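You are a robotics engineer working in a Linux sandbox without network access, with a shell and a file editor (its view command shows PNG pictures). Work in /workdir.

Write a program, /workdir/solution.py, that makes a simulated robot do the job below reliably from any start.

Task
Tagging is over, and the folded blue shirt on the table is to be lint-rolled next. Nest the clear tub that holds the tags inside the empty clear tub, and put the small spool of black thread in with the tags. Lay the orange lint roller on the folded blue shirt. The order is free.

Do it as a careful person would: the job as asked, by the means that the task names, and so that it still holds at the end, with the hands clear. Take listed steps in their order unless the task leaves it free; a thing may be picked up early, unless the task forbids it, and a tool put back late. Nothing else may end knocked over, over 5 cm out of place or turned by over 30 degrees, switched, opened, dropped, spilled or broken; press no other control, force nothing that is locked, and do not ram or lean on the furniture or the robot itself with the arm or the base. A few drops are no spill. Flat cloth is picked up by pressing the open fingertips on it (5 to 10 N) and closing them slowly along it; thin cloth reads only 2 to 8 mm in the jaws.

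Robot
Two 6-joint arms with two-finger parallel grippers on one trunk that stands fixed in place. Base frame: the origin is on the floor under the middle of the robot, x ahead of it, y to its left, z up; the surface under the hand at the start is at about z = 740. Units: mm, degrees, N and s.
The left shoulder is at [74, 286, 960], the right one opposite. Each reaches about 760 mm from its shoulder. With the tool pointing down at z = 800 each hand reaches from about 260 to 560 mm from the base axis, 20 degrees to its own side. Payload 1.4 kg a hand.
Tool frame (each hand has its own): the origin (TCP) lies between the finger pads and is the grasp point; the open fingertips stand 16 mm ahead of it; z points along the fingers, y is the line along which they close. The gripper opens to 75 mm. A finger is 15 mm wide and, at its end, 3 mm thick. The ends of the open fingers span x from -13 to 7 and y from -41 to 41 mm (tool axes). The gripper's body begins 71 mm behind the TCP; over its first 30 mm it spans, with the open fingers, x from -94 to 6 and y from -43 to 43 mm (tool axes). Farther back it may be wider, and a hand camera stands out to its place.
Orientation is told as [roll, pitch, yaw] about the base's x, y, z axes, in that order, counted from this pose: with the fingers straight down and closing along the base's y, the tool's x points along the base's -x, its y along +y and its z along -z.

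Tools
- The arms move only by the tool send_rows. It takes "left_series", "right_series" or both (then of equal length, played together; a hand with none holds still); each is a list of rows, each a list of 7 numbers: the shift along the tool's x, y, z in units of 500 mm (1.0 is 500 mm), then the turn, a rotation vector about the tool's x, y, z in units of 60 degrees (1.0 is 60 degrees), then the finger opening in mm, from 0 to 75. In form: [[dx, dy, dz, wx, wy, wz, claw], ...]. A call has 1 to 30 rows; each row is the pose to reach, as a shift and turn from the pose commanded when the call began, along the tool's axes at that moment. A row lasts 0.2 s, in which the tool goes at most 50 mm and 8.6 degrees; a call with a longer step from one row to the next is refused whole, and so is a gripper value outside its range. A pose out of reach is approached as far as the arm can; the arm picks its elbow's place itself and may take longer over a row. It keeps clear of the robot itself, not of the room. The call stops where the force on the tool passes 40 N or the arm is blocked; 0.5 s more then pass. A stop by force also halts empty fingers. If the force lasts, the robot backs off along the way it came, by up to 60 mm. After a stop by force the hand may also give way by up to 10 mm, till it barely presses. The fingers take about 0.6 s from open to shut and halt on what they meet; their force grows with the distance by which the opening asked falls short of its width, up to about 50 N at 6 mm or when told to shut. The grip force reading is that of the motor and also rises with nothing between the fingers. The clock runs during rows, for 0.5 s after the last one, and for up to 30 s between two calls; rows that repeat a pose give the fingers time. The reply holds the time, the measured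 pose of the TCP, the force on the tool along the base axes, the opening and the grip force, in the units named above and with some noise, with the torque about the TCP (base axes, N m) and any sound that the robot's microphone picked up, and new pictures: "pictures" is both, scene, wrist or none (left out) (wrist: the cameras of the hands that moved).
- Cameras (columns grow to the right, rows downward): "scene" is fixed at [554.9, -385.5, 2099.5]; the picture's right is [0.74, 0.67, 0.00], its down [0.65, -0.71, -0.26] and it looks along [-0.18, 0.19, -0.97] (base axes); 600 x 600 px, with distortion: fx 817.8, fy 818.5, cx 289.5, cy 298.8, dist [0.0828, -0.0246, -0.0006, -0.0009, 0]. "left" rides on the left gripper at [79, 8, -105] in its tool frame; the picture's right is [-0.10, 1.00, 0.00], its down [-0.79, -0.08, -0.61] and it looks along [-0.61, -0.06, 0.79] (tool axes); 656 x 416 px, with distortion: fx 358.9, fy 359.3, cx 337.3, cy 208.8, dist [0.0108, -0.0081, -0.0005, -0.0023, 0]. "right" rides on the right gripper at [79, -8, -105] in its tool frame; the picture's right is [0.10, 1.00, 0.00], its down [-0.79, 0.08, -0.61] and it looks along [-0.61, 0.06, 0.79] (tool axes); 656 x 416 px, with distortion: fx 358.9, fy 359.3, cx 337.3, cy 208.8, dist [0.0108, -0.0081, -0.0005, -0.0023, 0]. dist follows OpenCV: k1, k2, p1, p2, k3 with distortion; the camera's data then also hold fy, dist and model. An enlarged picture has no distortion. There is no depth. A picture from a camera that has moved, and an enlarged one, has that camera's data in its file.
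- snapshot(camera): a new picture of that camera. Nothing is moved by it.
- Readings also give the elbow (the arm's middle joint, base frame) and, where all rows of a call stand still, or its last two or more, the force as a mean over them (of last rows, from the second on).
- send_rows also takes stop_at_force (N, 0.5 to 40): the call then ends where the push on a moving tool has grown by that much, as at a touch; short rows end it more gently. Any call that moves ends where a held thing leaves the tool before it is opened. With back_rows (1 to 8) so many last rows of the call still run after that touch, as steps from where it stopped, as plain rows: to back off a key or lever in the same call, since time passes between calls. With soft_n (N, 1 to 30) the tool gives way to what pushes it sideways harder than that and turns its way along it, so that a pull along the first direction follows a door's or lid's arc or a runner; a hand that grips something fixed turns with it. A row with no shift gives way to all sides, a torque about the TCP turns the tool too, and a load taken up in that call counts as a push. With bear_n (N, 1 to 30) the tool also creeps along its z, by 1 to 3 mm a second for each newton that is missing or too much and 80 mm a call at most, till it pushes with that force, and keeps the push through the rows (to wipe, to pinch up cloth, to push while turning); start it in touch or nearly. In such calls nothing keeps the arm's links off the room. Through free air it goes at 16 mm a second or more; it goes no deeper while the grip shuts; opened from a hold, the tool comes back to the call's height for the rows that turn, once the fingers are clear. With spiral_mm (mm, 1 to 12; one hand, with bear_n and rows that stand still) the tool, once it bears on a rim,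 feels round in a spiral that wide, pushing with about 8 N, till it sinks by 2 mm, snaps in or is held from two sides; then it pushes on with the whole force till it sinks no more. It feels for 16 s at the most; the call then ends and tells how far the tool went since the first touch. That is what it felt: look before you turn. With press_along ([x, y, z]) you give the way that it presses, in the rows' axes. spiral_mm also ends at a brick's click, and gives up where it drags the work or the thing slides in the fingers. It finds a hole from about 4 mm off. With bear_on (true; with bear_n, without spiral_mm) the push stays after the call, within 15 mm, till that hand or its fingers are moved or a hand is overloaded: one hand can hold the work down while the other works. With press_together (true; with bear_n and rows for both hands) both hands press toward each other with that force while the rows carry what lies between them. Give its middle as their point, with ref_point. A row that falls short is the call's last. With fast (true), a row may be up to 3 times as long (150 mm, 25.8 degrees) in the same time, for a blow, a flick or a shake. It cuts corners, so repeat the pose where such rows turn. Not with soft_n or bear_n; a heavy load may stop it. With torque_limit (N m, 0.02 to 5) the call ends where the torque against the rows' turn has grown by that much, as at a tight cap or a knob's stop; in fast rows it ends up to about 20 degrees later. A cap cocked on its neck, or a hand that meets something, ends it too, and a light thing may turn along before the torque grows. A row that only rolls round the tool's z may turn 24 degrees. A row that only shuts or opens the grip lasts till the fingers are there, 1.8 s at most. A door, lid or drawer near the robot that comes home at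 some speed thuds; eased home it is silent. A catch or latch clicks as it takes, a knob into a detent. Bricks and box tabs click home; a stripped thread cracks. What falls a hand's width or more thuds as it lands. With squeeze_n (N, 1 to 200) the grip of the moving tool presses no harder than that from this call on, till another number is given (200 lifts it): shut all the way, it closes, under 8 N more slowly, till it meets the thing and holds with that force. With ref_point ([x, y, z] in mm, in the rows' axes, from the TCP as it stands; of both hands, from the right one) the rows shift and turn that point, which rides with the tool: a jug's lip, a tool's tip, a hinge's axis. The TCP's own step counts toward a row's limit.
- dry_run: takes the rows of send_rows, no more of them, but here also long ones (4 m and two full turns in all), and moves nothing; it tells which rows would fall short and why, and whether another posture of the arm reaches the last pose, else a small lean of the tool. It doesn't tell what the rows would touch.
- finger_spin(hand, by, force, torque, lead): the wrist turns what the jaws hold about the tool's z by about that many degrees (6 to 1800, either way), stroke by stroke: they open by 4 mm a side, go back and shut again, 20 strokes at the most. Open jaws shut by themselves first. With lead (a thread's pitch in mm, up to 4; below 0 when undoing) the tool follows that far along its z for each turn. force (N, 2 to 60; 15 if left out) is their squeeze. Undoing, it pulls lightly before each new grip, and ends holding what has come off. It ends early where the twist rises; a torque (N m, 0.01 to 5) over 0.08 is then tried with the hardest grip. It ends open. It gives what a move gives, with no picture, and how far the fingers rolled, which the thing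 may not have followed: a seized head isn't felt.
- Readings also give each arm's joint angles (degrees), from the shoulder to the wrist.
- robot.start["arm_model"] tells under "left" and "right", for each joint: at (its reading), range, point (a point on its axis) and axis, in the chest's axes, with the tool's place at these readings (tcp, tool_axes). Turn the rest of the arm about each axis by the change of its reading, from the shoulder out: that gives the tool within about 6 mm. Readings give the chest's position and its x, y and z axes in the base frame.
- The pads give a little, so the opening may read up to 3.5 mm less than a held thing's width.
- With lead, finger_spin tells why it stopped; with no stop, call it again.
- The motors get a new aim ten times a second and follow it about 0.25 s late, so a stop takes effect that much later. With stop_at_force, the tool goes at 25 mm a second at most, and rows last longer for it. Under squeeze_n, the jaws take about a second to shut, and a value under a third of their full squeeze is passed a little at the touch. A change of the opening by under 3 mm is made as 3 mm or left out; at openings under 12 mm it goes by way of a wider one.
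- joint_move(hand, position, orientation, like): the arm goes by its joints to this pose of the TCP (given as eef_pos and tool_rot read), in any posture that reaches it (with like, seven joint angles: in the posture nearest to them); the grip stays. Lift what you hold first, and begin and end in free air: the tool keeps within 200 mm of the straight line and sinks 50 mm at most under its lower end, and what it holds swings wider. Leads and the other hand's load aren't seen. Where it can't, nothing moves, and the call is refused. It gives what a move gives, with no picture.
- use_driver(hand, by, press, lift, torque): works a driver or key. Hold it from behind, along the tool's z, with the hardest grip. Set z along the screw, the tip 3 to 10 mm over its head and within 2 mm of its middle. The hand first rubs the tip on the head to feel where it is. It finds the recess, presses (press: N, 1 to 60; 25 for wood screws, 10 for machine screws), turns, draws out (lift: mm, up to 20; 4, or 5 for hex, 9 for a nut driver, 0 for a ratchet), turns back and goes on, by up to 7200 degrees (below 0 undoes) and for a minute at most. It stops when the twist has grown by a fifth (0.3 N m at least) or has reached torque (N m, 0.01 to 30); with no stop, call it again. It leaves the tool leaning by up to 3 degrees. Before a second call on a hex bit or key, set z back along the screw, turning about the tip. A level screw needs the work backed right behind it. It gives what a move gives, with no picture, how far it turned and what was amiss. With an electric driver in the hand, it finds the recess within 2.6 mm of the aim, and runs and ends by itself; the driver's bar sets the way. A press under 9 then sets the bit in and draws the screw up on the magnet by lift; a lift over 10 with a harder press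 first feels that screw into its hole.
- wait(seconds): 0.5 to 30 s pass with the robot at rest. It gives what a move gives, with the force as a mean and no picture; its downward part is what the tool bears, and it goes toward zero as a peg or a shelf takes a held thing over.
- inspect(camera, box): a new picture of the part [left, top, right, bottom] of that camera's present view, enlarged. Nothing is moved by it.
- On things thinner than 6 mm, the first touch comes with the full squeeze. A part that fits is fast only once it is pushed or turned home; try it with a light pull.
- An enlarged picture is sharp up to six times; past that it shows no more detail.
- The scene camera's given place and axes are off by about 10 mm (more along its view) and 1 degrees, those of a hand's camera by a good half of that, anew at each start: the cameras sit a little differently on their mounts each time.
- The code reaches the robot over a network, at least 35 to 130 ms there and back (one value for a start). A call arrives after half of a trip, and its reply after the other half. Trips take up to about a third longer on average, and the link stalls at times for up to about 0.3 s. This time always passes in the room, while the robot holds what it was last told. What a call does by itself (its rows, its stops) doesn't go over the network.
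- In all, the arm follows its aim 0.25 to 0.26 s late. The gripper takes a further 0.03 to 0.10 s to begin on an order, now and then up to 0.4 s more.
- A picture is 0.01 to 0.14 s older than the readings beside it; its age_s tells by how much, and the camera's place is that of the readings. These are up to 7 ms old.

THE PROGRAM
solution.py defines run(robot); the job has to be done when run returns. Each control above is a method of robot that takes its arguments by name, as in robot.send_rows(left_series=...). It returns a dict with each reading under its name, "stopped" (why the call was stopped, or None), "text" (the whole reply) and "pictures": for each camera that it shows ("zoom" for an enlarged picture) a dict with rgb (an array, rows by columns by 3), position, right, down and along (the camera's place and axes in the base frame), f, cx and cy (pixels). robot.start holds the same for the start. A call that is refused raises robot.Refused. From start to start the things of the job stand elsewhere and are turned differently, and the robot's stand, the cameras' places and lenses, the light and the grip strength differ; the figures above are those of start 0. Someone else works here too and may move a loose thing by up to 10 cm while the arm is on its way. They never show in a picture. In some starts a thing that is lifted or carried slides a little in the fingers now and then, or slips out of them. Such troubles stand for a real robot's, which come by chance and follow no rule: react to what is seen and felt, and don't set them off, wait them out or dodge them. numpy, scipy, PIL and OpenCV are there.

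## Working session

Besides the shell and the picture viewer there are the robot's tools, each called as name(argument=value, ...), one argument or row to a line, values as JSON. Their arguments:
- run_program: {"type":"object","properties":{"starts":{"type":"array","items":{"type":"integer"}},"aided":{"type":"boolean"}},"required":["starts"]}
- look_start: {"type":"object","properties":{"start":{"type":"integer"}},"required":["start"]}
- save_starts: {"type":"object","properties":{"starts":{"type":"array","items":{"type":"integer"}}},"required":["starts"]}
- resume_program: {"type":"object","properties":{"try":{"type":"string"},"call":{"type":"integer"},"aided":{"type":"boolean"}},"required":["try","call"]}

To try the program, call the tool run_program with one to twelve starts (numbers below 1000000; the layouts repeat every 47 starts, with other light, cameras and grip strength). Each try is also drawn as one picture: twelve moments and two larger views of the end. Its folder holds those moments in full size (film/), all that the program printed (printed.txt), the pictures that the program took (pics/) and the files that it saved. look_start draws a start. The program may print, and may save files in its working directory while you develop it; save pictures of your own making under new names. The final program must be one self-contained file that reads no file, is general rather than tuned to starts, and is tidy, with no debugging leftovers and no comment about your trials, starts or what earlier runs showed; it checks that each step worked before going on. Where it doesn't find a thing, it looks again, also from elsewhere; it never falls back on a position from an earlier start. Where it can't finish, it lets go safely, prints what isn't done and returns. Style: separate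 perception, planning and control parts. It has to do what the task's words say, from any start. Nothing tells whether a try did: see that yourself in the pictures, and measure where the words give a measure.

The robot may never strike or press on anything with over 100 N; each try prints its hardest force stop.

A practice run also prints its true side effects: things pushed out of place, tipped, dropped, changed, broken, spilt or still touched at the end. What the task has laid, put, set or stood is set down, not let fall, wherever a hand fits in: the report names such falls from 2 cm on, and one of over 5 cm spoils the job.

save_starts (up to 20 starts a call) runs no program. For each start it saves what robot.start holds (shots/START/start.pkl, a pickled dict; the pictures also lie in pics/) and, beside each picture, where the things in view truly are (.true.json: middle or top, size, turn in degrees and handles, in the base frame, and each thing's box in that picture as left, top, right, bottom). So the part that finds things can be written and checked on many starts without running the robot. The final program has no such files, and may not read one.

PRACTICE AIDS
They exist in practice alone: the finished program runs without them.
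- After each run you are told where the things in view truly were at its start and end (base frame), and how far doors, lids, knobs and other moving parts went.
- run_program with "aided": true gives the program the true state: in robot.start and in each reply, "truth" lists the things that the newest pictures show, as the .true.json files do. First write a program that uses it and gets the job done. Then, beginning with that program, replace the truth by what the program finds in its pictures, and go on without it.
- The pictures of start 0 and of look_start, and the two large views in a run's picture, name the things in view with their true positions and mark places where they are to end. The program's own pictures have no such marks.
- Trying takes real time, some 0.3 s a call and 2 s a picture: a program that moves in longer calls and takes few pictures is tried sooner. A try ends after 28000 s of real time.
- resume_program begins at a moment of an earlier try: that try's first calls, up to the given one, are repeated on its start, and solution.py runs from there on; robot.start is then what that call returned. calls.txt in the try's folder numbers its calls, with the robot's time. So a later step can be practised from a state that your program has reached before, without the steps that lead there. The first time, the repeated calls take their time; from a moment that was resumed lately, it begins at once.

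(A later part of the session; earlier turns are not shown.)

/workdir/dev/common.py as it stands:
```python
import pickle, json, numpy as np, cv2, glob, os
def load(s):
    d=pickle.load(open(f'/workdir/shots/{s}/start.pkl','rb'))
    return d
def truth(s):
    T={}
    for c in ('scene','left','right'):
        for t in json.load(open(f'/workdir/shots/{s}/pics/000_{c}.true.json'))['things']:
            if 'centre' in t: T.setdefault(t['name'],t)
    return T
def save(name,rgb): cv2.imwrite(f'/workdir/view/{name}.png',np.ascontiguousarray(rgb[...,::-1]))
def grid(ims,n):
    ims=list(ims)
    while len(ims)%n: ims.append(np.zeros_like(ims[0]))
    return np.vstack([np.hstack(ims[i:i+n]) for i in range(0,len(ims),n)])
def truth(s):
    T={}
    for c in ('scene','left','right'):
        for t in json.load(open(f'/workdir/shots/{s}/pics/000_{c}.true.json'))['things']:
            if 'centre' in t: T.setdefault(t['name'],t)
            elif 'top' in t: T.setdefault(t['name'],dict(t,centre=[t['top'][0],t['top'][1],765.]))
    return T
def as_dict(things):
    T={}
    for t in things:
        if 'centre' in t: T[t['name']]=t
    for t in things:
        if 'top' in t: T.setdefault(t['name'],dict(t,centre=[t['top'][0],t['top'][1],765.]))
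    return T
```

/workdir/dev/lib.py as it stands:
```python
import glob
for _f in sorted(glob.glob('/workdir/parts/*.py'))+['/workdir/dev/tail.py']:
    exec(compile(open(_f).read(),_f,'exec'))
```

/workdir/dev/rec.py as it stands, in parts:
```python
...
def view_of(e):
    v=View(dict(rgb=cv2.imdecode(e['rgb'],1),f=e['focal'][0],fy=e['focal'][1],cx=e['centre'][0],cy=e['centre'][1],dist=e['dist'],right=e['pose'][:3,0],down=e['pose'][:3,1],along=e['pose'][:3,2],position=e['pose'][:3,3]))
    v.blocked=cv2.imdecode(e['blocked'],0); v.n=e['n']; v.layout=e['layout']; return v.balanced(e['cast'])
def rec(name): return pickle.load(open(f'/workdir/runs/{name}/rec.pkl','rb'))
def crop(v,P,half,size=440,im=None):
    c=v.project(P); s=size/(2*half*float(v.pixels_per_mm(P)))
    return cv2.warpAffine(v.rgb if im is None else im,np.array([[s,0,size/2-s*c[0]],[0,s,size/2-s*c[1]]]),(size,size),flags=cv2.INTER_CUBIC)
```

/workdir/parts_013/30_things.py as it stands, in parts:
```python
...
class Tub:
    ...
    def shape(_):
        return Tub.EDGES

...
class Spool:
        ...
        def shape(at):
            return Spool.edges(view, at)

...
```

```bash
cd /workdir && cat parts/40_kin.py parts/60_arm.py
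```

```text
# ======================================================================================
# Planning: the arms
# ======================================================================================

class Kinematics:
    """Closed-form inverse kinematics of one arm: a swivel, three parallel hinges, a side hinge, a roll."""

    JOINTS = [0, 1, 3, 4, 5, 6]

    def __init__(self, start, hand):
        model = start["arm_model"][hand]
        chest = make_pose(np.array(start["chest axes"], float).T, start["chest position"])
        points = transform(chest, model["point"])[self.JOINTS]
        axes = unit(np.array(model["axis"], float)[self.JOINTS] @ chest[:3, :3].T)
        tool = chest @ make_pose(np.array(model["tool_axes"], float).T, model["tcp"])
        self.limits = rad(np.array(model["range"], float)[self.JOINTS])
        self.base = points[0, :2]
        self.shoulder = np.array([np.linalg.norm(points[1, :2] - self.base), points[1, 2]])
        self.upper_arm = np.linalg.norm(points[2] - points[1])
        self.forearm = np.linalg.norm(points[3] - points[2])
        wrist = points[5] + axes[5] * ((points[4] - points[5]) @ axes[5])
        self.wrist_link = np.linalg.norm(wrist - points[3])
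        self.wrist_in_tool = transform(inverse(tool), wrist)
        outward = unit(np.append(points[3, :2] - self.base, 0.0))
        across = np.cross(UP, outward)
        side_axis = unit(np.cross(across, tool[:3, 2]))
        own_axes = np.array([UP, across, across, across, -side_axis, tool[:3, 2]])
        self.signs = np.sign(np.sum(own_axes * axes, axis=1))
        angles = self._angles(tool[None])[0][0]
        self.zero = wrap(rad(np.array(model["at"], float)[self.JOINTS]) - self.signs * angles)

    def _angles(self, poses):
        tool_y, tool_z = poses[:, :3, 1], poses[:, :3, 2]
        wrist = poses[:, :3, :3] @ self.wrist_in_tool + poses[:, :3, 3]
        offset = wrist[:, :2] - self.base
        swivel = np.arctan2(offset[:, 1], offset[:, 0])
        outward = np.stack([np.cos(swivel), np.sin(swivel), 0 * swivel], axis=1)
        across = np.cross(UP, outward)
        link_pitch = np.arctan2(-tool_z[:, 2], np.sum(tool_z * outward, axis=1))
        out = np.linalg.norm(offset, axis=1) - self.wrist_link * np.cos(link_pitch) - self.shoulder[0]
        up = wrist[:, 2] + self.wrist_link * np.sin(link_pitch) - self.shoulder[1]
        span = np.hypot(out, up)
        a, b = self.upper_arm, self.forearm
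        bend = np.arccos(np.clip((span ** 2 - a * a - b * b) / (2 * a * b), -1.0, 1.0))
        lift = np.arctan2(-up, out) - np.arctan2(b * np.sin(bend), a + b * np.cos(bend))
        side = np.arcsin(np.clip(np.sum(tool_z * across, axis=1), -1.0, 1.0))
        side_axis = unit(np.cross(across, tool_z))
        unrolled_y = np.cross(tool_z, side_axis)
        roll = np.arctan2(-np.sum(tool_y * side_axis, axis=1), np.sum(tool_y * unrolled_y, axis=1))
        angles = np.stack([swivel, lift, bend, link_pitch - lift - bend, side, roll], axis=1)
        return angles, a + b - span

    def solve(self, poses):
        """Joint angles for tool poses, and how much farther the arm could stretch at each."""
        angles, spare = self._angles(np.asarray(poses).reshape(-1, 4, 4))
        middle = self.limits.mean(axis=1)
        return wrap(self.signs * angles + self.zero - middle) + middle, spare

    def margin(self, poses):
        """Room left to the nearest limit, in mm of stretch or degrees of a joint; below zero is out of reach."""
        joints, spare = self.solve(poses)
        room = np.minimum(joints - self.limits[:, 0], self.limits[:, 1] - joints)
        return np.minimum(np.degrees(room.min(axis=1)), spare)

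    def within_reach(self, pose):
        """The pose, drawn toward the arm's base and down if it lies just out of reach."""
        inward = unit(np.append(self.base - pose[:2, 3], 0.0)) - 0.5 * UP
        poses = np.array([shifted(pose, distance * inward) for distance in np.arange(25.0)])
        return poses[np.argmax(self.margin(poses) > 1.5)]

    def readings(self, pose):
        return np.insert(np.degrees(self.solve(pose)[0][0]), 2, 0.0).tolist()

    def jacobians(self, poses):
        """At each pose: the shift and turn of the tool, in base axes, for a turn of each joint."""
        swivel, lift, bend = self._angles(poses)[0].T[:3, :, None]
        outward, tool_z = np.hstack([np.cos(swivel), np.sin(swivel), 0 * swivel]), poses[:, :3, 2]
        across, wrist = np.cross(UP, outward), poses[:, :3, :3] @ self.wrist_in_tool + poses[:, :3, 3]
        foot = np.append(self.base, self.shoulder[1]) + 0 * outward
        shoulder = foot + self.shoulder[0] * outward
        elbow = shoulder + self.upper_arm * (np.cos(lift) * outward - np.sin(lift) * UP)
        hinge = elbow + self.forearm * (np.cos(lift + bend) * outward - np.sin(lift + bend) * UP)
        axes = np.stack([UP + 0 * outward, across, across, across, unit(np.cross(tool_z, across)), tool_z], axis=1)
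        arms = poses[:, None, :3, 3] - np.stack([foot, shoulder, elbow, hinge, wrist, wrist], axis=1)
        return np.concatenate([np.cross(axes, arms), axes], axis=2).transpose(0, 2, 1) * self.signs


class Calibration:
    """How the tool's true pose on the table map differs from its reading.

    The difference is a small shift, turn and scale of the map and, for each arm, an offset of each joint, an offset of
    the tool on the wrist, and the sag of the hinges. The arm's errors turn the tool everywhere, but leave its place
    as read at one pose in the middle of its work. All are learnt from the located pictures; one that disagrees with
    the rest counts little.
    """

    MIDDLE, ARM_MIDDLE = np.array([450.0, 0.0, TABLE_Z]), np.array([380.0, 0.0, TABLE_Z + 20.0])
    NOISE = np.concatenate([[1.0] * 3, rad([0.18] * 3)])
    MAP_SPREAD = np.concatenate([[30.0, 30.0, 1.6], rad([0.6, 0.6, 1.0]), [0.003]])
    ARM_SPREAD = np.concatenate([rad([0.5, 0.8, 0.5, 3.0, 1.4, 2.4]), [1.2, 1.2, 3.3], rad([0.4] * 3),
                                 rad([0.15, 0.05, 0.4]) / 100])

    def __init__(self, kinematics):
        self.kinematics = kinematics
        self.spread = np.concatenate([self.MAP_SPREAD, self.ARM_SPREAD, self.ARM_SPREAD])
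        self.expected = self.values = np.zeros(len(self.spread))
        self.seen, self.seen_base = {}, None
        self.at_middle = {hand: arm.jacobians(tool_pose(np.append(arm.base, 0.0) + self.ARM_MIDDLE)[None])[0]
                          for hand, arm in kinematics.items()}

    def anchor(self, base):
        """Takes in where the robot's base frame is seen to be on the map."""
        self.seen_base = base
        self.expected[:6] = step_between(make_pose(position=self.MIDDLE), base @ make_pose(position=self.MIDDLE))
        self.spread[[0, 1, 5]] = 2.0, 3.0, rad(0.2)

    def _slopes(self, hand, reads):
        slopes, arms = np.zeros((len(reads), 6, len(self.spread))), reads[:, :3, 3] - self.MIDDLE
        slopes[:, :, :6] = np.eye(6)
        slopes[:, :3, 3:6] = np.cross(arms[:, None], np.eye(3))
        slopes[:, :3, 6] = arms
        own = slopes[:, :, len(self.MAP_SPREAD) + len(self.ARM_SPREAD) * HANDS.index(hand):]
        own[:, :, :6] = jacobians = self.kinematics[hand].jacobians(reads)
        own[:, :3, :6] -= self.at_middle[hand][:3]
        own[:, :3, 6:9] = own[:, 3:, 9:12] = reads[:, :3, :3]
        own[:, :, 12:15] = jacobians[:, :, 1:4] * own[:, 2:3, 1:4]
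        return slopes

    def learn(self, hand, reads, trues):
        """Takes in all poses that this hand's tool has been seen at, with their readings."""
        self.seen[hand] = self._slopes(hand, reads), np.array([step_between(*pair) for pair in zip(reads, trues)])
        slopes, errors = (np.concatenate(parts) for parts in zip(*self.seen.values()))
        slopes, errors, weights = slopes / self.NOISE[:, None], errors / self.NOISE, np.ones(len(errors))
        for _ in range(8):
            self.values = np.linalg.solve(np.einsum("n,nij,nik->jk", weights, slopes, slopes) + np.diag(self.spread ** -2),
                                          np.einsum("n,nij,ni->j", weights, slopes, errors) + self.expected / self.spread ** 2)
            weights = 1 / (1 + np.mean((errors - slopes @ self.values) ** 2, axis=1) / 3)

    def _errors(self, hand, reads):
        return self._slopes(hand, reads) @ self.values

    def true_pose(self, hand, read):
        return stepped(read, self._errors(hand, read[None])[0])

    def read_poses(self, hand, trues, rounds=3):
        trues = np.asarray(trues).reshape(-1, 4, 4)
        reads = inverse(self.base()) @ trues
        for _ in range(rounds):
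            reads = stepped(trues, -self._errors(hand, reads))
        return reads

    def base(self):
        """The robot's base frame on the map."""
        if self.seen_base is not None:
            return self.seen_base
        rotation = turn(self.values[3:6])
        return make_pose(rotation, self.values[:3] + self.MIDDLE - rotation @ self.MIDDLE)

    def margin(self, hand, poses):
        """The arm's room to its limits at true poses of the tool, which may come in an array of any shape."""
        return self.kinematics[hand].margin(self.read_poses(hand, poses, 1)).reshape(np.shape(poses)[:-2])


# ======================================================================================
# Control: one arm with its gripper and camera
# ======================================================================================

class Trouble(Exception):
    """A step can't go on as it was planned."""


class Arm:
    """Moves the tool to true poses on the table map, and takes located pictures."""

    FRICTION_LAG = rad([0.15, 0.65, 0.4, 0.3, 0.28, 0.3])

    def __init__(self, robot, hand, calibration):
        self.robot, self.hand, self.calibration = robot, hand, calibration
        self.kinematics = calibration.kinematics[hand]
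        self.side = 1.0 if hand == "left" else -1.0
        self.reply = robot.start
        self.commanded = self.read()
        self.opening, self.parked = WIDE_OPEN, False
        self.told_mount = inverse(View(robot.start["pictures"][hand]).read_pose) @ self.read()
        self.mount_shifts, self.reads, self.cameras, self.cast = [], [], [], None

    def read(self):
        return read_tool_pose(self.reply, self.hand)

    def pose(self):
        return self.calibration.true_pose(self.hand, self.read())

    def gap(self):
        return self.reply[self.hand + "_finger_gap"]

    def mount(self):
        """The tool's pose in the camera's axes."""
        return shifted(self.told_mount, np.median(self.mount_shifts, axis=0) if self.mount_shifts else 0.0)

    def is_calibrated(self):
        return self.hand in self.calibration.seen

    def _swing(self, read):
        angles = Rotation.from_matrix(read[:3, :3] @ FINGERS_DOWN).as_euler("xyz", degrees=True)
        try:
            self.reply = self.robot.joint_move(hand=self.hand, position=read[:3, 3].tolist(),
                                               orientation=angles.tolist(), like=self.kinematics.readings(read))
        except self.robot.Refused as refusal:
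            note("refused", read[:3, 3], str(refusal))
            return False
        self.commanded, self.parked = self.read() if self.reply["stopped"] else read, False
        return not self.reply["stopped"]

    def _swing_to_reading(self, read):
        """Goes by the joints, through free air; where the robot finds no direct way, by way of a middle pose."""
        middle = tool_pose(np.array([330.0, self.side * 300.0, 970.0]))
        if not (self._swing(read) or (self._swing(middle) and self._swing(read))):
            raise Trouble(f"the {self.hand} arm finds no way to its next pose")

    def swing_to(self, pose):
        self._swing_to_reading(self.calibration.read_poses(self.hand, pose)[0])

    def park(self):
        """Takes the hand to the robot's side, out of the scene camera's way."""
        if not self.parked:
            self._swing_to_reading(tool_pose(np.array([160.0, self.side * 570.0, 990.0]), self.side * rad(70)))
            self.parked = True

    def _rows(self, commands):
        steps = inverse(self.commanded) @ np.array(commands)
        rows = [[*(step[:3, 3] / 500.0), *(turn_vector(step[:3, :3]) / rad(60)), self.opening] for step in steps]
        return {self.hand + "_series": np.array(rows).tolist()}

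    def _send(self, commands, **options):
        for first in range(0, len(commands), 30):
            part = commands[first:first + 30]
            self.reply = self.robot.send_rows(**self._rows(part), **options)
            if self.reply["stopped"] or "out of reach" in self.reply["text"]:
                self.commanded = self.read()
                note(self.reply["text"][-400:])
                raise Trouble(f"the {self.hand} arm stopped: {self.reply['stopped'] or 'out of reach'}")
            self.commanded = part[-1]

    def can_follow(self, waypoints):
        text = self.robot.dry_run(**self._rows(self.calibration.read_poses(self.hand, waypoints)))["text"]
        if "fall short" in text: note(text)
        return "fall short" not in text

    def follow(self, waypoints, step):
        """Goes along straight legs at `step` mm a row, leading each joint by what its friction holds it back."""
        path = [self.read()]
        for waypoint in self.calibration.read_poses(self.hand, waypoints):
            path += legs(path[-1], self.kinematics.within_reach(waypoint), step, rad(0.25 * step))
        joints, jacobians = self.kinematics.solve([self.commanded] + path)[0], self.kinematics.jacobians(np.array(path))
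        lead, commands = joints[0] - joints[1], [self.commanded]
        for pose, jacobian, way in zip(path[1:], jacobians[1:], np.sign(np.diff(joints[1:], axis=0))):
            lead = way * np.clip(way * lead, self.FRICTION_LAG, 2.5 * self.FRICTION_LAG)
            commands += legs(commands[-1], self.kinematics.within_reach(stepped(pose, jacobian @ lead)), 48.0, rad(8.2))
        self._send(commands[1:] + commands[-1:])

    def move_to(self, pose, step, within):
        """Goes straight to the pose and corrects what is left over."""
        for _ in range(3):
            self.follow([pose], step)
            distance, angle = gap_between(self.pose(), pose)
            note("  move", step_between(pose, self.pose())[:3], np.degrees(angle))
            if distance < within and angle < rad(0.6 * within):
                break

    def lower(self, depth):
        """Goes straight down by that much, or till the hand or its load touches something."""
        self._send(legs(self.commanded, raised(self.commanded, -depth), 5.0, 1.0), stop_at_force=12.0)

    def set_fingers(self, opening, **options):
        self.opening = opening
        self._send([self.commanded], **options)

    def place(self, view, reply, table, hidden):
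        """Gives a view, taken at the readings of `reply`, its true pose; where the table shows, the arm learns from it.

        `hidden` holds the points of the bodies that cover the table. Without a `table` nothing is learnt.
        """
        read, gap = view.read_pose @ self.told_mount, reply[self.hand + "_finger_gap"]
        if gap > WIDE_OPEN - 0.5 and len(self.mount_shifts) < 7:
            fit = find_open_fingers(view, read)
            if fit.share > 0.75:
                self.mount_shifts.append((inverse(view.pose) @ fit.pose)[:3, 3] - self.told_mount[:3, 3])
        view.pose = self.calibration.true_pose(self.hand, read) @ inverse(self.mount())
        block_fingers(view, view.pose @ self.mount(), gap)
        cast = colour_cast(view) if self.cast is None else self.cast
        view.balanced(cast)
        guess = view.pose  # dev
        if table is not None and table.locate(view, self.is_calibrated(), hidden) and self.mount_shifts:
            self.reads, self.cameras, self.cast = self.reads + [read], self.cameras + [view.pose], cast
            self.calibration.learn(self.hand, np.array(self.reads), np.array(self.cameras) @ self.mount())
        seen = view.pose  # dev
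        view.pose = self.calibration.true_pose(self.hand, read) @ inverse(self.mount())
        note("look", self.hand, getattr(view, "agreement", None), step_between(guess @ self.mount(), seen @ self.mount())[:3], np.degrees(gap_between(guess, seen)[1]), "left", gap_between(view.pose @ self.mount(), seen @ self.mount())[0], len(self.mount_shifts), view=view, seen=seen)
        return view

    def look(self, table, hidden):
        """A picture from the hand, once that has come to rest."""
        self.reply = self.robot.wait(seconds=0.5)
        return self.place(View(self.robot.snapshot(camera=self.hand)["pictures"][self.hand]), self.reply, table, hidden)
```

```bash
cd /workdir && cat parts/50_plan.py
```

```text
# ======================================================================================
# Planning: room for the hand
# ======================================================================================

@dataclass
class Block:
    """A prism on a rounded rectangle (half x, half y, corner radius); with a `wall` it is hollow."""
    pose: np.ndarray
    outline: tuple
    height: float
    wall: float = np.inf

    def distances(self, points):
        """How far the points lie beside the block, and how far above its top."""
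        local = transform(inverse(self.pose), points)
        beside = rounded_distance(local[..., 0], local[..., 1], *self.outline)
        return np.maximum(beside, -beside - self.wall), local[..., 2] - self.height


def clearance(points, blocks):
    return min((np.maximum(*block.distances(points)).min() for block in blocks), default=np.inf)


def tub_blocks(pose):
    return [Block(pose, Tub.FLANGE_OUT[:3], Tub.HEIGHT, 12.0)]


def spool_blocks(pose):
    radius, top = (Spool.RADIUS, Spool.HALF) if Spool.stands(pose) else (24.0, Spool.RADIUS)
    return [Block(make_pose(position=pose[:3, 3]), (radius,) * 3, top)]


def roller_blocks(pose):
    parts = ((23.0, (47.0, 59.0, 20.0), 47.0), (110.0, (40.0, 15.0, 2.0), 47.0), (171.0, (22.0, 15.0, 8.0), 30.0))
    return [Block(pose @ flat_pose(x, 0.0, 0.0, 0.0), outline, height) for x, outline, height in parts]


def platform_blocks(base):
    return [Block(base @ flat_pose(*Platform.MIDDLE, 0.0, 0.0), (*Platform.HALF, 1.0), Platform.TOP)]


BLOCKS = {"tag tub": tub_blocks, "empty tub": tub_blocks, "spool": spool_blocks, "roller": roller_blocks}


def blocks_of(layout, names):
    return [block for name in names if name in layout and name in BLOCKS for block in BLOCKS[name](layout[name])]


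HAND_BULK = np.vstack([lattice((50, 25), (43, 21.5), (15, 15)) + [-44, 0, -86],
                       lattice((50, 50), (52, 52), (20, 20)) + [-44, 0, -145],
                       lattice((14, 14), (22, 22), (15, 15)) + [79, 0, -105],
                       lattice((12, 12), (15, 15), (0, 1)) + [38, 0, -96]])


def finger_points(opening):
    return np.vstack([line for side in (-1, 1) for line in finger_lines(opening, side)])


def stand_off(tools):
    """Where the hand takes its last look before a grasp, and where it goes back to after letting go."""
    return drawn_back(tools, 60.0)


# ======================================================================================
# Planning: how each thing is held and where it may go
# ======================================================================================

@dataclass
class Grasp:
    tool: np.ndarray        # the tool's pose in the thing's own frame
    width: float            # of what lies between the pads
    cost: float = 0.0
    slack: float = 9.0      # a wider gap than this allows means that the fingers have caught something else

    def opening(self):
        return self.width + 24.0

    def holds_at(self, gap):
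        return gap > max(1.2, self.width - 9.0)


def tool_pose(position, yaw=0.0, tilt=0.0, lean=0.0, pad=(0.0, 0.0)):
    """A tool pose with the pads' point (x, z) at `position`; `lean` turns about the closing line, `tilt` slants it."""
    rotation = turn([0.0, 0.0, yaw]) @ FINGERS_DOWN @ turn([tilt, 0.0, 0.0]) @ turn([0.0, lean, 0.0])
    return make_pose(rotation, position - rotation @ [pad[0], 0.0, pad[1]])


def lowest_pad_point(lean):
    return FINGER_PAD[np.argmax(FINGER_PAD @ [-np.sin(lean), np.cos(lean)])]


LEANS = rad(np.arange(-40, 41, 8))


def tub_grasps(pose):
    """One wall is pinched across its flange and its ledge, which keeps the tub from swinging in the fingers.

    What lies in a leaning tub has slid to its low end, so a pinch toward the high end costs more.
    """
    slant, depth, grasps = rad(13), 19.0, []
    long_walls = [(side, along, 60.3, 58.0, abs(along) / 15) for side in (-90, 90) for along in (0, -15, 15, -30, 30)]
    short_walls = [(side, 0, 87.3, 31.0, 3.0) for side in (0, 180)]
    for (side, along, out, straight, cost), way, lean in itertools.product(long_walls + short_walls, (1, -1), LEANS):
        tips = np.array([along, out - depth * np.sin(slant), Tub.HEIGHT - depth * np.cos(slant)])
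        tool = tool_pose(tips, (1 - way) * np.pi / 2, way * slant, lean, lowest_pad_point(lean))
        fingers = transform(tool, finger_points(0.0))
        if np.abs(fingers[fingers[:, 2] < Tub.HEIGHT + 4.0, 0]).max() < straight:
            wall = flat_pose(0.0, 0.0, rad(side), 0.0)
            uphill = max(along * (pose @ wall)[2, 0], 0.0)
            grasps.append(Grasp(wall @ tool, 5.5, cost + (lean / rad(20)) ** 2 + uphill, 2.5))
    return grasps


def spool_grasps(pose):
    if Spool.stands(pose):
        return [Grasp(tool_pose(5.0 * UP, yaw, 0.0, lean, (-3.0, 1.0)), 2 * Spool.RADIUS, (lean / rad(25)) ** 2)
                for yaw, lean in itertools.product(rad(np.arange(0, 360, 15)), LEANS)]
    from_table = inverse(Spool.lying(0.0, 0.0, 0.0, 0.0))
    return [Grasp(from_table @ tool_pose(4.0 * UP, quarter * np.pi / 2, 0.0, lean, lowest_pad_point(lean)),
                  2 * (Spool.HALF if quarter % 2 else Spool.RADIUS), (lean / rad(20)) ** 2 + 2.0 * (quarter % 2))
            for quarter, lean in itertools.product(range(4), LEANS)]


def roller_grasps(_):
    """By the handle if the arm reaches it, else by the fork's band; never by the sticky roll."""
    grasps, yaws = [], (0.0, np.pi)
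    for x, yaw, tilt, lean, depth in itertools.product((94.0, 104.0, 114.0, 124.0), yaws, rad(np.arange(-55, 56, 11)),
                                                       rad(np.arange(-48, 49, 12)), (8.0, 0.0)):
        cost = (tilt / rad(35)) ** 2 + (lean / rad(30)) ** 2 + (x - 94.0) / 20 + (8.0 - depth) / 8
        grasp = Grasp(tool_pose(Roller.on_axis(x, 0.0), yaw, tilt, lean, (-4.0, -depth)), 26.0, cost)
        fingers = transform(grasp.tool, finger_points(grasp.width))
        if fingers[fingers[:, 2] < 50.0, 0].min() > Roller.NECK:
            grasps.append(grasp)
    for index, side, yaw, lean in itertools.product((3, 4, 5, 6), (1, -1), yaws, rad(np.arange(-48, 49, 8))):
        before, at, after = Roller.FORK[index - 1:index + 2] * [1, side]
        tool = tool_pose([*at, 23.0], yaw + np.arctan2(*(after - before)[::-1]), 0.0, lean, lowest_pad_point(lean))
        grasp = Grasp(tool, 5.0, 5.0 + (lean / rad(30)) ** 2)
        fingers = transform(tool, finger_points(grasp.opening()))
        if np.hypot(fingers[:, 0], fingers[:, 2] - Roller.RADIUS).min() > Roller.RADIUS + 4.0:
            grasps.append(grasp)
    return grasps


GRASPS = {"tag tub": tub_grasps, "empty tub": tub_grasps, "spool": spool_grasps, "roller": roller_grasps}


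def resting_pose(name, pose):
    """The thing's pose when it rests at the origin in the way it does now."""
    if name != "spool":
        return np.eye(4)
    return Spool.standing(0.0, 0.0, 0.0) if Spool.stands(pose) else Spool.lying(0.0, 0.0, 0.0, 0.0)


def spool_goals(layout):
    rest = resting_pose("spool", layout["spool"])
    return [(layout["tag tub"] @ flat_pose(x, y, yaw, Tub.TAGS_Z) @ rest, (x / 10) ** 2 + (y / 20) ** 2)
            for x, y, _ in lattice((14, 14), (36, 18), (0, 1)) for yaw in rad(np.arange(0, 360, 15))]


def tub_goals(layout):
    """Just above the seat, where the outer fingertip comes to the lower tub's rim."""
    return [(layout["empty tub"] @ flat_pose(0.0, 0.0, yaw, Tub.NESTED_RISE + 4.5), 0.0) for yaw in (0.0, np.pi)]


def roller_goals(layout):
    shirt, goals = layout["shirt"], []
    for (x, y, _), yaw in itertools.product(lattice((30, 10), (30, 10), (0, 1)), rad(np.arange(0, 360, 10))):
        pose = flat_pose(*(shirt.middle() + [x, y]), yaw, Shirt.TOP) @ flat_pose(-Roller.MIDDLE, 0.0, 0.0, 0.0)
        depth = shirt.depth_of(transform(pose, Roller.FEET)).min()
        if depth > 12.0:
            goals.append((pose, (max(40.0 - depth, 0.0) / 10) ** 2 + (np.hypot(x, y) / 20) ** 2))
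    return goals


def table_goals(name, pose, target, is_bare):
    """Places on the bare table, between the thing and its target, to rest it for another grasp."""
    middle, rest, goals = 0.6 * pose[:2, 3] + 0.4 * target, resting_pose(name, pose), []
    for (x, y, _), yaw in itertools.product(lattice((160, 40), (160, 40), (0, 1)), rad(np.arange(0, 360, 30))):
        goal = flat_pose(*(middle + [x, y]), yaw) @ rest
        if is_bare(transform(goal, BODIES[name])).all():
            goals.append((goal, (np.hypot(x, y) / 80) ** 2))
    return goals


def nearby_goals(name, home, platform, is_bare):
    """Places clear of the platform that the thing can be slid to; if at all possible it stays near its home."""
    goals = []
    for x, y, degrees in lattice((88, 4), (88, 4), (25, 12.5)):
        goal = stepped(home, np.array([x, y, 0.0, 0.0, 0.0, rad(degrees)]))
        body = transform(goal, BODIES[name])
        if 9.0 < (room := clearance(body, platform)) < 35.0 and is_bare(body).mean() > 0.8:
            shift = np.hypot(x, y)
            goals.append((goal, shift / 40 + max(shift - 43.5, 0.0) + (max(24.0 - room, 0.0) / 6) ** 2))
    return goals


# ======================================================================================
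# Planning: moving a thing
# ======================================================================================

@dataclass
class Plan:
    hand: str
    grasp: Grasp
    goal: np.ndarray        # the thing's pose when set down
    path: list              # the tool's poses from above the start to above the goal


class Planner:
    """Chooses hand, grasp, goal and path for one thing among the others."""

    PLATFORM_ROOM = 5.0

    def __init__(self, calibration, layout, name, target, least_margin=3.0):
        self.calibration, self.name, self.least_margin = calibration, name, least_margin
        self.target = blocks_of(layout, [target])
        self.others = blocks_of(layout, set(layout) - {name, target})
        self.platform = platform_blocks(calibration.base())

    def is_caught(self, pose):
        """Whether the thing, lying there, is too near the platform to be lifted."""
        return clearance(transform(pose, BODIES[self.name]), self.platform) < self.PLATFORM_ROOM

    def _reach_cost(self, hand, tools):
        """Grows toward the arm's limits; infinite where the tool can't come to these poses and leave them."""
        lifted = tools.copy()
        lifted[..., 2, 3] += 75.0 if self.target else 45.0
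        margin = self.calibration.margin(hand, [tools, lifted, stand_off(tools)]).min(axis=0)
        return np.where(margin > self.least_margin, (np.maximum(18.0 - margin, 0.0) / 8) ** 2, np.inf)

    def _hand_fits(self, grasp, thing):
        """Whether the open hand can come straight to its grasp of the thing and touch nothing on the way."""
        tool = thing @ grasp.tool
        tools = np.linspace(tool, stand_off(tool), 4)
        fingers, bulk = placed(tools, finger_points(grasp.opening())), placed(tools, HAND_BULK)
        around = self.others + self.platform
        return (fingers[..., 2].min() > TABLE_Z + 3.0 and bulk[..., 2].min() > TABLE_Z + 18.0
                and clearance(bulk, BLOCKS[self.name](thing) + self.target + self.others) > 14.0
                and clearance(bulk, self.platform) > 19.0
                and clearance(fingers, around) > 9.0 and clearance(fingers, self.target) > 3.5)

    def hover(self, hand, tool):
        """A pose over the tool's stand-off that is high enough to swing to, or None."""
        near = stand_off(tool)
        lowest = transform(near, np.vstack([HAND_BULK, finger_points(WIDE_OPEN)]))[:, 2].min()
        inward = unit(np.append(self.calibration.kinematics[hand].base - near[:2, 3], 0.0))
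        for distance in (0.0, 25.0, 50.0, 80.0, -30.0):
            pose = shifted(near, max(TABLE_Z + 120.0 - lowest, 20.0) * UP + distance * inward)
            if self.calibration.margin(hand, pose) > self.least_margin:
                return pose
        return None

    def _lifts(self, points):
        """For the points of hand and load at each step of a way: how high it takes to clear what lies near."""
        lifts = np.maximum(TABLE_Z + 32.0 - points[..., 2].min(axis=1), np.linspace(0.0, 25.0, len(points)))
        for blocks, berth in ((self.others, 35.0), (self.target, 90.0)):
            for beside, above in (block.distances(points) for block in blocks):
                lifts = np.maximum(lifts, np.where(beside < berth, 25.0 - above, 0.0).max(axis=1))
        return maximum_filter1d(lifts, 3, mode="nearest")

    def _keeps_off_platform(self, tools, grasp):
        """Whether hand and load have room on this way; the load may come no nearer than it is at either end."""
        rooms = [clearance(load, self.platform) for load in placed(tools @ inverse(grasp.tool), BODIES[self.name])]
        return (min(rooms) > min(20.0, rooms[0], rooms[-1]) - 1.5
                and clearance(placed(tools, HAND_BULK), self.platform) > 19.0)

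    def _path(self, hand, grasp, start, goal):
        """Tool poses that carry the thing no higher than it takes, in a bow round the platform if need be; or None."""
        for bow in (0.0, 50.0, 100.0):
            things = np.array([start] + legs(start, goal, 22.0, rad(6.0)))
            things[:, 0, 3] += bow * np.sin(np.linspace(0.0, np.pi, len(things)))
            tools = things @ grasp.tool
            lifts = self._lifts(np.concatenate([placed(things, BODIES[self.name]), placed(tools, HAND_BULK),
                                                placed(tools, finger_points(grasp.width))], axis=1))
            if lifts is None:
                break
            tools[:, 2, 3] += lifts
            if self._keeps_off_platform(tools, grasp):
                steady = np.abs(np.diff(self.calibration.kinematics[hand].solve(tools)[0], axis=0)).max() < rad(40)
                in_reach = self.calibration.margin(hand, tools).min() > self.least_margin - 1.0
                return list(tools) if steady and in_reach else None
        return None

    def lookout(self, hand, grasp, tool, view, camera, points):
        """A way from the tool's pose, up and aside, to where its camera sees most of the points past the load."""
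        def merit(shift):
            seen = view.sees(view.project(points, shifted(camera, shift)))
            return seen.mean() - np.linalg.norm(shift[:2]) / 700.0

        load, above = np.vstack([HAND_BULK, transform(inverse(grasp.tool), BODIES[self.name])]), raised(tool, 12.0)
        for shift in sorted(lattice((150, 30), (150, 30), (0, 1)) + 12.0 * UP, key=merit, reverse=True):
            way = np.linspace(above, shifted(tool, shift), 5)
            if (self.calibration.margin(hand, way).min() > self.least_margin and self._keeps_off_platform(way, grasp)
                    and clearance(placed(way, load), self.others) > 20.0
                    and clearance(transform(way[-1], load), self.platform) > 20.0):
                return [above, way[-1]] if shift[:2].any() else []
        return []

    def _goal_costs(self, hand, grasp, start, goals):
        poses, costs = np.array([pose for pose, _ in goals]), np.array([cost for _, cost in goals])
        return self._reach_cost(hand, poses @ grasp.tool) + costs + (angles_to(poses, start) / rad(120)) ** 2

    def free(self, goals):
        """Those goals at which the thing keeps off the others and the platform."""
        return [(pose, cost) for pose, cost in goals
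                if clearance(transform(pose, BODIES[self.name]), self.others) > 10.0 and not self.is_caught(pose)]

    def delivery(self, hand, grasp, start, goals):
        """The best plan that brings the thing, held by this grasp, to one of the goals; or None."""
        costs = self._goal_costs(hand, grasp, start, goals) if goals else np.zeros(0)
        for index in np.argsort(costs)[:min(25, np.isfinite(costs).sum())]:
            goal = goals[index][0]
            path = self._hand_fits(grasp, goal) and self._path(hand, grasp, start, goal)
            if path and self.hover(hand, goal @ grasp.tool) is not None:
                return Plan(hand, grasp, goal, path)
        return None

    def plans(self, start, goals):
        """Ways to bring the thing from where it rests to one of the goals, the best first."""
        grasps, goals = GRASPS[self.name](start), self.free(goals)
        options, tools = [], start @ np.array([grasp.tool for grasp in grasps])
        for hand in HANDS if goals else ():
            costs = self._reach_cost(hand, tools) + [grasp.cost for grasp in grasps]
            likely = np.argsort(costs)[:np.isfinite(costs).sum()]
            for index in itertools.islice((index for index in likely if self._hand_fits(grasps[index], start)), 200):
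                options.append((costs[index] + self._goal_costs(hand, grasps[index], start, goals).min(), hand, index))
        for cost, hand, index in sorted(options):
            if np.isfinite(cost) and self.hover(hand, tools[index]) is not None:
                plan = self.delivery(hand, grasps[index], start, goals)
                if plan:
                    plan.cost = cost  # dev
                    yield plan


class SlidePlanner(Planner):
    """Plans ways on which the thing stays on the table."""

    def _lifts(self, points):
        return np.full(len(points), -1.0) if clearance(points, self.others) > 4.0 else None
```

```bash
cd /workdir && cat dev/lg.sh dev/t25.py dev/t37.py dev/t65.py dev/rec.py dev/tail.py; dev/lg.sh 014_start20 92 125 220
```

```text
#!/bin/sh
# compact log: lg.sh run [from to]
awk -v a=${2:-0} -v b=${3:-99999} '{n=substr($1,2)+0} n>=a && n<=b' /workdir/runs/$1/log.txt | grep -vE '^@[0-9]+ (  move|gap|spool|roller|handle)' | cut -c1-${4:-200}
from rec import *
import sys
ims=[]
for a in sys.argv[1:]:
    name,ns=a.split(':'); ns=[int(x) for x in ns.split(',')]
    st,calls,LOG=rec(name)
    for e in LOG:
        if e['n'] in ns and e['kind']=='look': ims.append(cv2.putText(cv2.resize(view_of(e).rgb,(656,416)),'%s %d'%(name,e['n']),(5,15),0,.5,(255,255,0)))
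save('a',grid(ims,2))
from rec import *
st,calls,LOG=rec(sys.argv[1]); h=sys.argv[2]
for i in range(int(sys.argv[3])-1,int(sys.argv[4])):
    n,k,r=calls[i]
    print(i+1,n,{a[:6]:(len(b) if 'series' in a else b) for a,b in k.items() if a not in('like','position','orientation','box')}, r.get('stopped'), *[r.get(h+x) for x in ('_eef_pos','_tool_rot','_ft_force','_finger_gap','_joint angles')] if h+'_eef_pos' in r else [])
    if 'reach' in r.get('text','') and n!='dry_run': print('    ',[l for l in r['text'].split('\n') if 'reach' in l])
# commanded joint path of recorded calls
from rec import *
st,calls,LOG=rec(sys.argv[1]); h=sys.argv[2]; K=Kinematics(st,h); cmd=read_tool_pose(st,h); np.set_printoptions(precision=2,formatter={'float':lambda x:'%7.2f'%x})
for i,(n,k,r) in enumerate(calls):
    show=int(sys.argv[3])<=i+1<=int(sys.argv[4])
    if n=='joint_move' and k['hand']==h: cmd=make_pose(Rotation.from_euler('xyz',k['orientation'],degrees=True).as_matrix()@FINGERS_DOWN,k['position'])
    if n=='send_rows' and h+'_series' in k:
        P=[cmd@make_pose(turn(np.array(w[3:6])*rad(60)),np.array(w[:3])*500) for w in k[h+'_series']]; cmd=P[-1]
        if show:
            for p in P: print(i+1,'cmd ',p[:3,3],np.degrees(K._angles(p[None])[0][0]))
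            p=read_tool_pose(r,h); print(i+1,'READ',p[:3,3],np.degrees(K._angles(p[None])[0][0]),'lag',np.degrees(K._angles(cmd[None])[0][0]-K._angles(p[None])[0][0]))
import sys,time; sys.path.insert(0,'/workdir/dev')
from common import *
from lib import *
np.set_printoptions(precision=1,suppress=True,linewidth=200)
def draw(im,v,P,c,r=12):
    for p in v.project(P):
        if np.all(np.abs(p)<5000): cv2.circle(im,(int(p[0]*16),int(p[1]*16)),r,c,-1,cv2.LINE_AA,4)
def view_of(e):
    v=View(dict(rgb=cv2.imdecode(e['rgb'],1),f=e['focal'][0],fy=e['focal'][1],cx=e['centre'][0],cy=e['centre'][1],dist=e['dist'],right=e['pose'][:3,0],down=e['pose'][:3,1],along=e['pose'][:3,2],position=e['pose'][:3,3]))
    v.blocked=cv2.imdecode(e['blocked'],0); v.n=e['n']; v.layout=e['layout']; return v.balanced(e['cast'])
def rec(name): return pickle.load(open(f'/workdir/runs/{name}/rec.pkl','rb'))
def crop(v,P,half,size=440,im=None):
    c=v.project(P); s=size/(2*half*float(v.pixels_per_mm(P)))
    return cv2.warpAffine(v.rgb if im is None else im,np.array([[s,0,size/2-s*c[0]],[0,s,size/2-s*c[1]]]),(size,size),flags=cv2.INTER_CUBIC)


# ---- development only ----
import pickle as _pickle, time as _time, traceback as _traceback
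_LOG = []; _ROBOT = [None]; _OUT = [None]
def _fmt(x):
    if isinstance(x, (float, np.floating)): return '%.2f' % x if abs(x) < 3 else '%.1f' % x
    if isinstance(x, np.ndarray): return '[' + ' '.join('%.1f' % v for v in x.ravel()) + ']'
    if isinstance(x, (list, tuple)): return '(' + ' '.join(_fmt(v) for v in x) + ')'
    if isinstance(x, dict): return '{' + ', '.join(f'{k}: {_fmt(v)}' for k, v in x.items()) + '}'
    return str(x)
def note(*a, view=None, layout=None, seen=None):
    n = len(_ROBOT[0].calls) if _ROBOT[0] else 0
    print(f'@{n}', *[_fmt(x) for x in a], file=_OUT[0], flush=True)
    if view is not None and _ROBOT[0]:
        _LOG.append(dict(n=n, kind=a[0], rgb=cv2.imencode('.png', view.rgb)[1], pose=view.pose, seen=seen, read_pose=view.read_pose, focal=view.focal, centre=view.centre, dist=view.dist,
                         blocked=cv2.imencode('.png', view.blocked)[1], cast=np.median(np.log(view.rgb[::16, ::16] + 8.0) - view.log_rgb[::16, ::16], axis=(0, 1)),
                         layout=layout and {k: getattr(v, 'outline', v) for k, v in layout.items()}))
class _Rec:
    def __init__(s, r): s.r = r; s.start = r.start; s.Refused = r.Refused; s.calls = []
    def __getattr__(s, n):
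        def f(**k):
            out = getattr(s.r, n)(**k)
            s.calls.append((n, k, {key: v for key, v in out.items() if key != 'pictures'})); return out
        return f
_run = run
def run(robot):
    _ROBOT[0] = rec = _Rec(robot); t = _time.time(); _OUT[0] = open('log.txt', 'w')
    try: _run(rec)
    except Exception: print(_traceback.format_exc())
    finally:
        print('real %.0f s, cpu %.0f s' % (_time.time() - t, _time.process_time())); _pickle.dump((rec.start, rec.calls, _LOG), open('rec.pkl', 'wb'))
@94 look right 0.92 [-1.9 1.2 0.6] 0.40 left 1.08 4
@94 confirm roller [-1.1 -0.2 0.0] 0.23 0.83 1.00
@98 look right 0.86 [-0.9 1.4 0.2] 0.12 left 0.97 5
@98 confirm roller [-2.1 0.9 0.0] 6.3 0.40 1.00
@105 look right 0.81 [-0.5 -0.4 -0.6] 0.21 left 0.57 5
@108 down [24.4 -6.1 12.8] 24.8 (-0.90 2.10 5.3)
@109 down [24.2 -6.0 10.6] 24.8 (-0.60 1.60 6.6)
@122 tubs (((empty tub tag tub) [482.5 266.5] 0.92 0.77))
@122 pair [481.9 265.6 756.3] 1.09 0.95 0.79 [483.3 266.5] 0.95 0.77
@122 layout {empty tub: [493.0 246.6 740.0], tag tub: [493.0 246.6 756.0], spool: [495.1 258.6 785.3], roller: [565.1 -445.6 740.0], shirt: [423.6 -451.4]} (True True False)
@122 plan roller right Move False 1.86 26.0 tilt 12.0 [462.3 -408.6 766.5] [478.8 -406.7 744.0] (799.0 799.0 799.0 799.0)
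@125 look right 0.92 [-1.3 2.4 -0.1] 0.42 left 1.50 6
@125 confirm roller [-0.8 2.7 0.0] 0.48 0.88 1.00
```

```bash
cd /workdir/dev && awk '{n=substr($1,2)+0} n>=88 && n<=150' ../runs/014_start20/log.txt | cut -c1-220; python3 t37.py 014_start20 right 99 112 | cut -c1-260; python3 t65.py 014_start20 right 104 110
```

```text
@91 tubs (((empty tub tag tub) [482.5 266.5] 0.92 0.77))
@91 pair [481.8 265.1 757.3] 1.27 0.95 0.79 [483.3 266.5] 0.95 0.77
@91 spool (([484.4 278.6 785.3] True 0.93) ([523.4 281.9 778.0] False 0.45) ([430.3 262.0 785.3] True 0.44))
@91 roller ([609.0 -195.1] 0.87 0.29)
@91 layout {empty tub: [493.0 246.6 740.0], tag tub: [493.0 246.6 756.0], spool: [495.1 258.6 785.3], roller: [610.9 -217.3 740.0], shirt: [458.6 -410.7]} (True True False)
@91 plan roller right Move False 0.68 26.0 tilt 12.0 [506.5 -167.0 766.5] [542.3 -425.4 744.0] (799.0 799.0 799.0 799.0)
@94 look right 0.92 [-1.9 1.2 0.6] 0.40 left 1.08 4
@94 confirm roller [-1.1 -0.2 0.0] 0.23 0.83 1.00
@94 handle 0.28
@98 look right 0.86 [-0.9 1.4 0.2] 0.12 left 0.97 5
@98 confirm roller [-2.1 0.9 0.0] 6.3 0.40 1.00
@98 handle 0.28
@100   move [-0.2 -0.4 0.7] 0.40
@101   move [0.6 0.0 0.0] 0.37
@102 gap 25.2 (-3.0 -0.40 0.90)
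@103 gap 24.8 (-1.10 -0.30 -3.8)
@105 look right 0.81 [-0.5 -0.4 -0.6] 0.21 left 0.57 5
@106 gap 24.8 (-0.30 0.90 1.00)
@107   move [0.2 1.2 0.0] 0.27
@108 down [24.4 -6.1 12.8] 24.8 (-0.90 2.10 5.3)
@109 down [24.2 -6.0 10.6] 24.8 (-0.60 1.60 6.6)
@122 tubs (((empty tub tag tub) [482.5 266.5] 0.92 0.77))
@122 pair [481.9 265.6 756.3] 1.09 0.95 0.79 [483.3 266.5] 0.95 0.77
@122 spool (([484.4 278.6 785.3] True 0.93) ([428.0 276.1 785.3] True 0.56) ([523.5 281.8 778.0] False 0.46))
@122 roller ([567.4 -424.2] 0.85 0.30)
@122 layout {empty tub: [493.0 246.6 740.0], tag tub: [493.0 246.6 756.0], spool: [495.1 258.6 785.3], roller: [565.1 -445.6 740.0], shirt: [423.6 -451.4]} (True True False)
@122 plan roller right Move False 1.86 26.0 tilt 12.0 [462.3 -408.6 766.5] [478.8 -406.7 744.0] (799.0 799.0 799.0 799.0)
@125 look right 0.92 [-1.3 2.4 -0.1] 0.42 left 1.50 6
@125 confirm roller [-0.8 2.7 0.0] 0.48 0.88 1.00
@125 handle 0.27
@129 look right 0.90 [-0.5 1.4 0.5] 0.34 left 0.99 7
@129 confirm roller [0.2 -0.7 0.0] 0.34 0.71 1.00
@129 handle 0.30
@131   move [1.1 -0.3 0.3] 0.23
@132   move [0.0 -0.2 0.2] 0.25
@133 gap 25.0 (-0.70 0.20 1.40)
@134 gap 25.0 (4.4 -3.4 -3.1)
@136 look right 0.84 [-1.3 -1.8 -0.4] 0.48 left 1.86 7
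@137 gap 24.8 (0.40 0.70 1.10)
@138   move [-1.8 -0.3 -2.3] 0.54
@139   move [-1.3 0.2 -2.5] 0.49
@140   move [-2.0 -0.6 -1.1] 0.37
@141 down [3.1 3.1 1.5] 24.8 (-1.00 -0.10 3.6)
99 send_rows {'right_': 1} None [498.2, -188.5, 820.3] [1.8, -12.4, -16.6] [-1.1, -1.0, 1.1] 51.2 [13.3, 44.0, 0.0, 79.5, 44.8, 94.6, 29.2]
100 send_rows {'right_': 3} None [504.4, -188.1, 800.0] [2.1, -12.3, -16.9] [-5.7, 0.5, 0.9] 51.2 [13.0, 47.0, 0.0, 79.0, 42.2, 94.3, 29.3]
101 send_rows {'right_': 4} None [512.2, -189.9, 765.3] [2.0, -13.0, -16.9] [-4.8, -0.9, 0.4] 51.2 [12.7, 51.6, 0.0, 79.1, 37.0, 94.6, 28.9]
102 send_rows {'right_': 1, 'squeez': 200.0} None [514.4, -190.1, 765.9] [2.1, -13.4, -16.7] [-3.0, -0.4, 0.9] 25.2 [12.7, 51.7, 0.0, 79.0, 36.6, 94.6, 28.6]
103 send_rows {'right_': 4} None [506.8, -190.1, 791.4] [1.7, -12.0, -16.8] [-1.1, -0.3, -3.8] 24.8 [12.8, 48.7, 0.0, 78.0, 42.0, 94.4, 28.9]
104 wait {'second': 0.5} None [506.8, -190.1, 791.5] [1.7, -12.0, -16.8] [-1.1, -0.7, -3.1] 24.8 [12.8, 48.7, 0.0, 78.0, 42.0, 94.4, 28.9]
105 snapshot {'camera': 'right'} None
106 send_rows {'right_': 13} None [436.2, -426.1, 795.7] [2.2, -13.8, -11.3] [-0.3, 0.9, 1.0] 24.8 [-19.4, 35.0, 0.0, 101.5, 30.1, 85.9, -7.9]
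107 send_rows {'right_': 2} None [436.3, -427.3, 795.7] [1.9, -13.7, -11.3] [-2.5, 1.3, 1.4] 24.8 [-19.4, 35.1, 0.0, 101.3, 30.2, 86.2, -8.0]
108 send_rows {'right_': 5} None [460.2, -435.3, 782.6] [1.0, -19.7, -10.5] [-0.9, 2.1, 5.3] 24.8 [-19.4, 37.0, 0.0, 102.3, 21.4, 86.0, -8.4]
109 send_rows {'right_': 5} None [460.0, -435.2, 780.4] [1.0, -19.5, -10.7] [-0.6, 1.6, 6.6] 24.8 [-19.4, 37.4, 0.0, 102.4, 21.1, 86.1, -8.2]
110 send_rows {'right_': 1} None [431.0, -426.9, 760.7] [1.4, -12.8, -11.4] [-2.0, 2.1, 3.9] 49.8 [-19.4, 39.3, 0.0, 103.7, 24.6, 86.8, -7.8]
111 send_rows {'right_': 5} None [418.5, -424.8, 817.4] [1.8, -12.0, -11.5] [0.5, 0.8, -2.4] 49.8 [-19.8, 30.7, 0.0, 102.8, 34.9, 86.5, -8.1]
112 send_rows {'right_': 3} None [421.0, -424.7, 878.5] [1.3, -13.4, -11.6] [-0.2, -0.1, -2.0] 74.8 [-19.5, 24.5, 0.0, 97.1, 45.2, 86.9, -7.7]
106 cmd  [ 512.64 -190.53  811.76] [  12.46  -43.02   62.58   57.89   -4.03   28.68]
106 cmd  [ 501.79 -213.12  805.59] [  10.01  -45.56   68.66   54.48   -3.49   25.76]
106 cmd  [ 495.21 -234.76  805.25] [   7.43  -47.76   72.69   52.31   -2.90   22.74]
106 cmd  [ 488.65 -256.41  804.93] [   4.74  -49.68   76.18   50.42   -2.27   19.61]
106 cmd  [ 482.11 -278.07  804.62] [   1.94  -51.34   79.19   48.80   -1.60   16.38]
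106 cmd  [ 475.59 -299.75  804.33] [  -0.96  -52.76   81.72   47.43   -0.90   13.06]
106 cmd  [ 469.09 -321.44  804.05] [  -3.95  -53.92   83.81   46.30   -0.15    9.65]
106 cmd  [ 462.60 -343.15  803.80] [  -7.03  -54.84   85.45   45.41    0.63    6.16]
106 cmd  [ 456.12 -364.88  803.56] [ -10.16  -55.52   86.67   44.76    1.43    2.62]
106 cmd  [ 449.65 -386.63  803.34] [ -13.35  -55.95   87.46   44.34    2.25   -0.97]
106 cmd  [ 443.18 -408.39  803.13] [ -16.56  -56.14   87.82   44.16    3.08   -4.58]
106 cmd  [ 432.66 -428.74  791.13] [ -19.79  -54.34   87.89   43.86    3.91   -8.21]
106 cmd  [ 432.66 -428.74  791.13] [ -19.79  -54.34   87.89   43.86    3.91   -8.21]
106 READ [ 436.20 -426.10  795.70] [ -19.37  -55.00   87.83   43.80    4.10   -7.86] lag [  -0.42    0.66    0.05    0.06   -0.19   -0.35]
107 cmd  [ 434.46 -431.81  792.77] [ -19.84  -54.19   87.18   44.23    3.26   -8.25]
107 cmd  [ 434.46 -431.81  792.77] [ -19.84  -54.19   87.18   44.23    3.26   -8.25]
107 READ [ 436.30 -427.30  795.70] [ -19.40  -54.87   87.60   43.96    3.79   -7.88] lag [  -0.44    0.68   -0.42    0.26   -0.53   -0.37]
108 cmd  [ 431.61 -430.65  782.54] [ -19.79  -53.32   88.45   42.32    3.19   -8.25]
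108 cmd  [ 431.45 -430.89  775.40] [ -19.80  -52.43   88.87   41.01    3.13   -8.26]
108 cmd  [ 431.29 -431.14  768.27] [ -19.82  -51.52   89.25   39.71    3.07   -8.26]
108 cmd  [ 431.13 -431.39  761.13] [ -19.84  -50.57   89.58   38.42    3.01   -8.26]
108 cmd  [ 431.13 -431.39  761.13] [ -19.84  -50.57   89.58   38.42    3.01   -8.26]
108 READ [ 460.20 -435.30  782.60] [ -19.36  -53.01   88.70   34.97    3.97   -8.36] lag [  -0.47    2.44    0.88    3.45   -0.96    0.10]
109 cmd  [ 439.18 -433.11  763.39] [ -19.77  -50.88   89.63   36.66    3.16   -7.94]
109 cmd  [ 433.01 -431.30  759.89] [ -19.80  -50.46   89.76   37.61    3.05   -7.83]
109 cmd  [ 426.85 -429.50  756.39] [ -19.82  -50.01   89.88   38.54    2.95   -7.71]
109 cmd  [ 420.69 -427.69  752.89] [ -19.85  -49.53   90.00   39.44    2.85   -7.60]
109 cmd  [ 420.69 -427.69  752.89] [ -19.85  -49.53   90.00   39.44    2.85   -7.60]
109 READ [ 460.00 -435.20  780.40] [ -19.34  -52.64   88.63   34.86    3.86   -8.16] lag [  -0.51    3.12    1.37    4.58   -1.02    0.56]
110 cmd  [ 420.69 -427.69  752.89] [ -19.85  -49.53   90.00   39.44    2.85   -7.60]
110 READ [ 431.00 -426.90  760.70] [ -19.34  -50.72   89.98   38.25    3.14   -7.75] lag [  -0.51    1.19    0.02    1.19   -0.30    0.15]
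```

```bash
cd /workdir && ls runs/014_start20 runs/014_start20/film | head -50
```

```text
runs/014_start20:
calls.txt
film
film.png
log.txt
pics
printed.txt
rec.pkl
solution.py

runs/014_start20/film:
00_0s.png
01_29s.png
02_40s.png
03_52s.png
04_72s.png
05_86s.png
06_92s.png
07_103s.png
08_137s.png
09_154s.png
10_189s.png
11_205s.png
```

```bash
cd /workdir/dev && grep -nE '^(10[5-9]|11[0-2])' ../runs/014_start20/calls.txt | cut -c1-120; python3 - <<'E'
from rec import *
st,calls,LOG=rec('014_start20')
ims=[]
for e in LOG:
    if e['n'] in (91,122) and e['kind']=='layout':
        v=view_of(e); ims.append(crop(v,np.array([480,-380,740.]),260,600))
for e in LOG:
    if e['n'] in (98,105) and e['kind']=='look': ims.append(cv2.resize(view_of(e).rgb,(600,380)))
ims=[np.pad(i,((0,600-i.shape[0]),(0,0),(0,0))) for i in ims]
save('a',grid(ims,2))
E
```

```text
105:105 142.6 s snapshot
106:106 146.2 s send_rows
107:107 147.2 s send_rows
108:108 148.8 s send_rows
109:109 150.4 s send_rows
110:110 151.3 s send_rows
111:111 152.9 s send_rows
112:112 154.1 s send_rows
```

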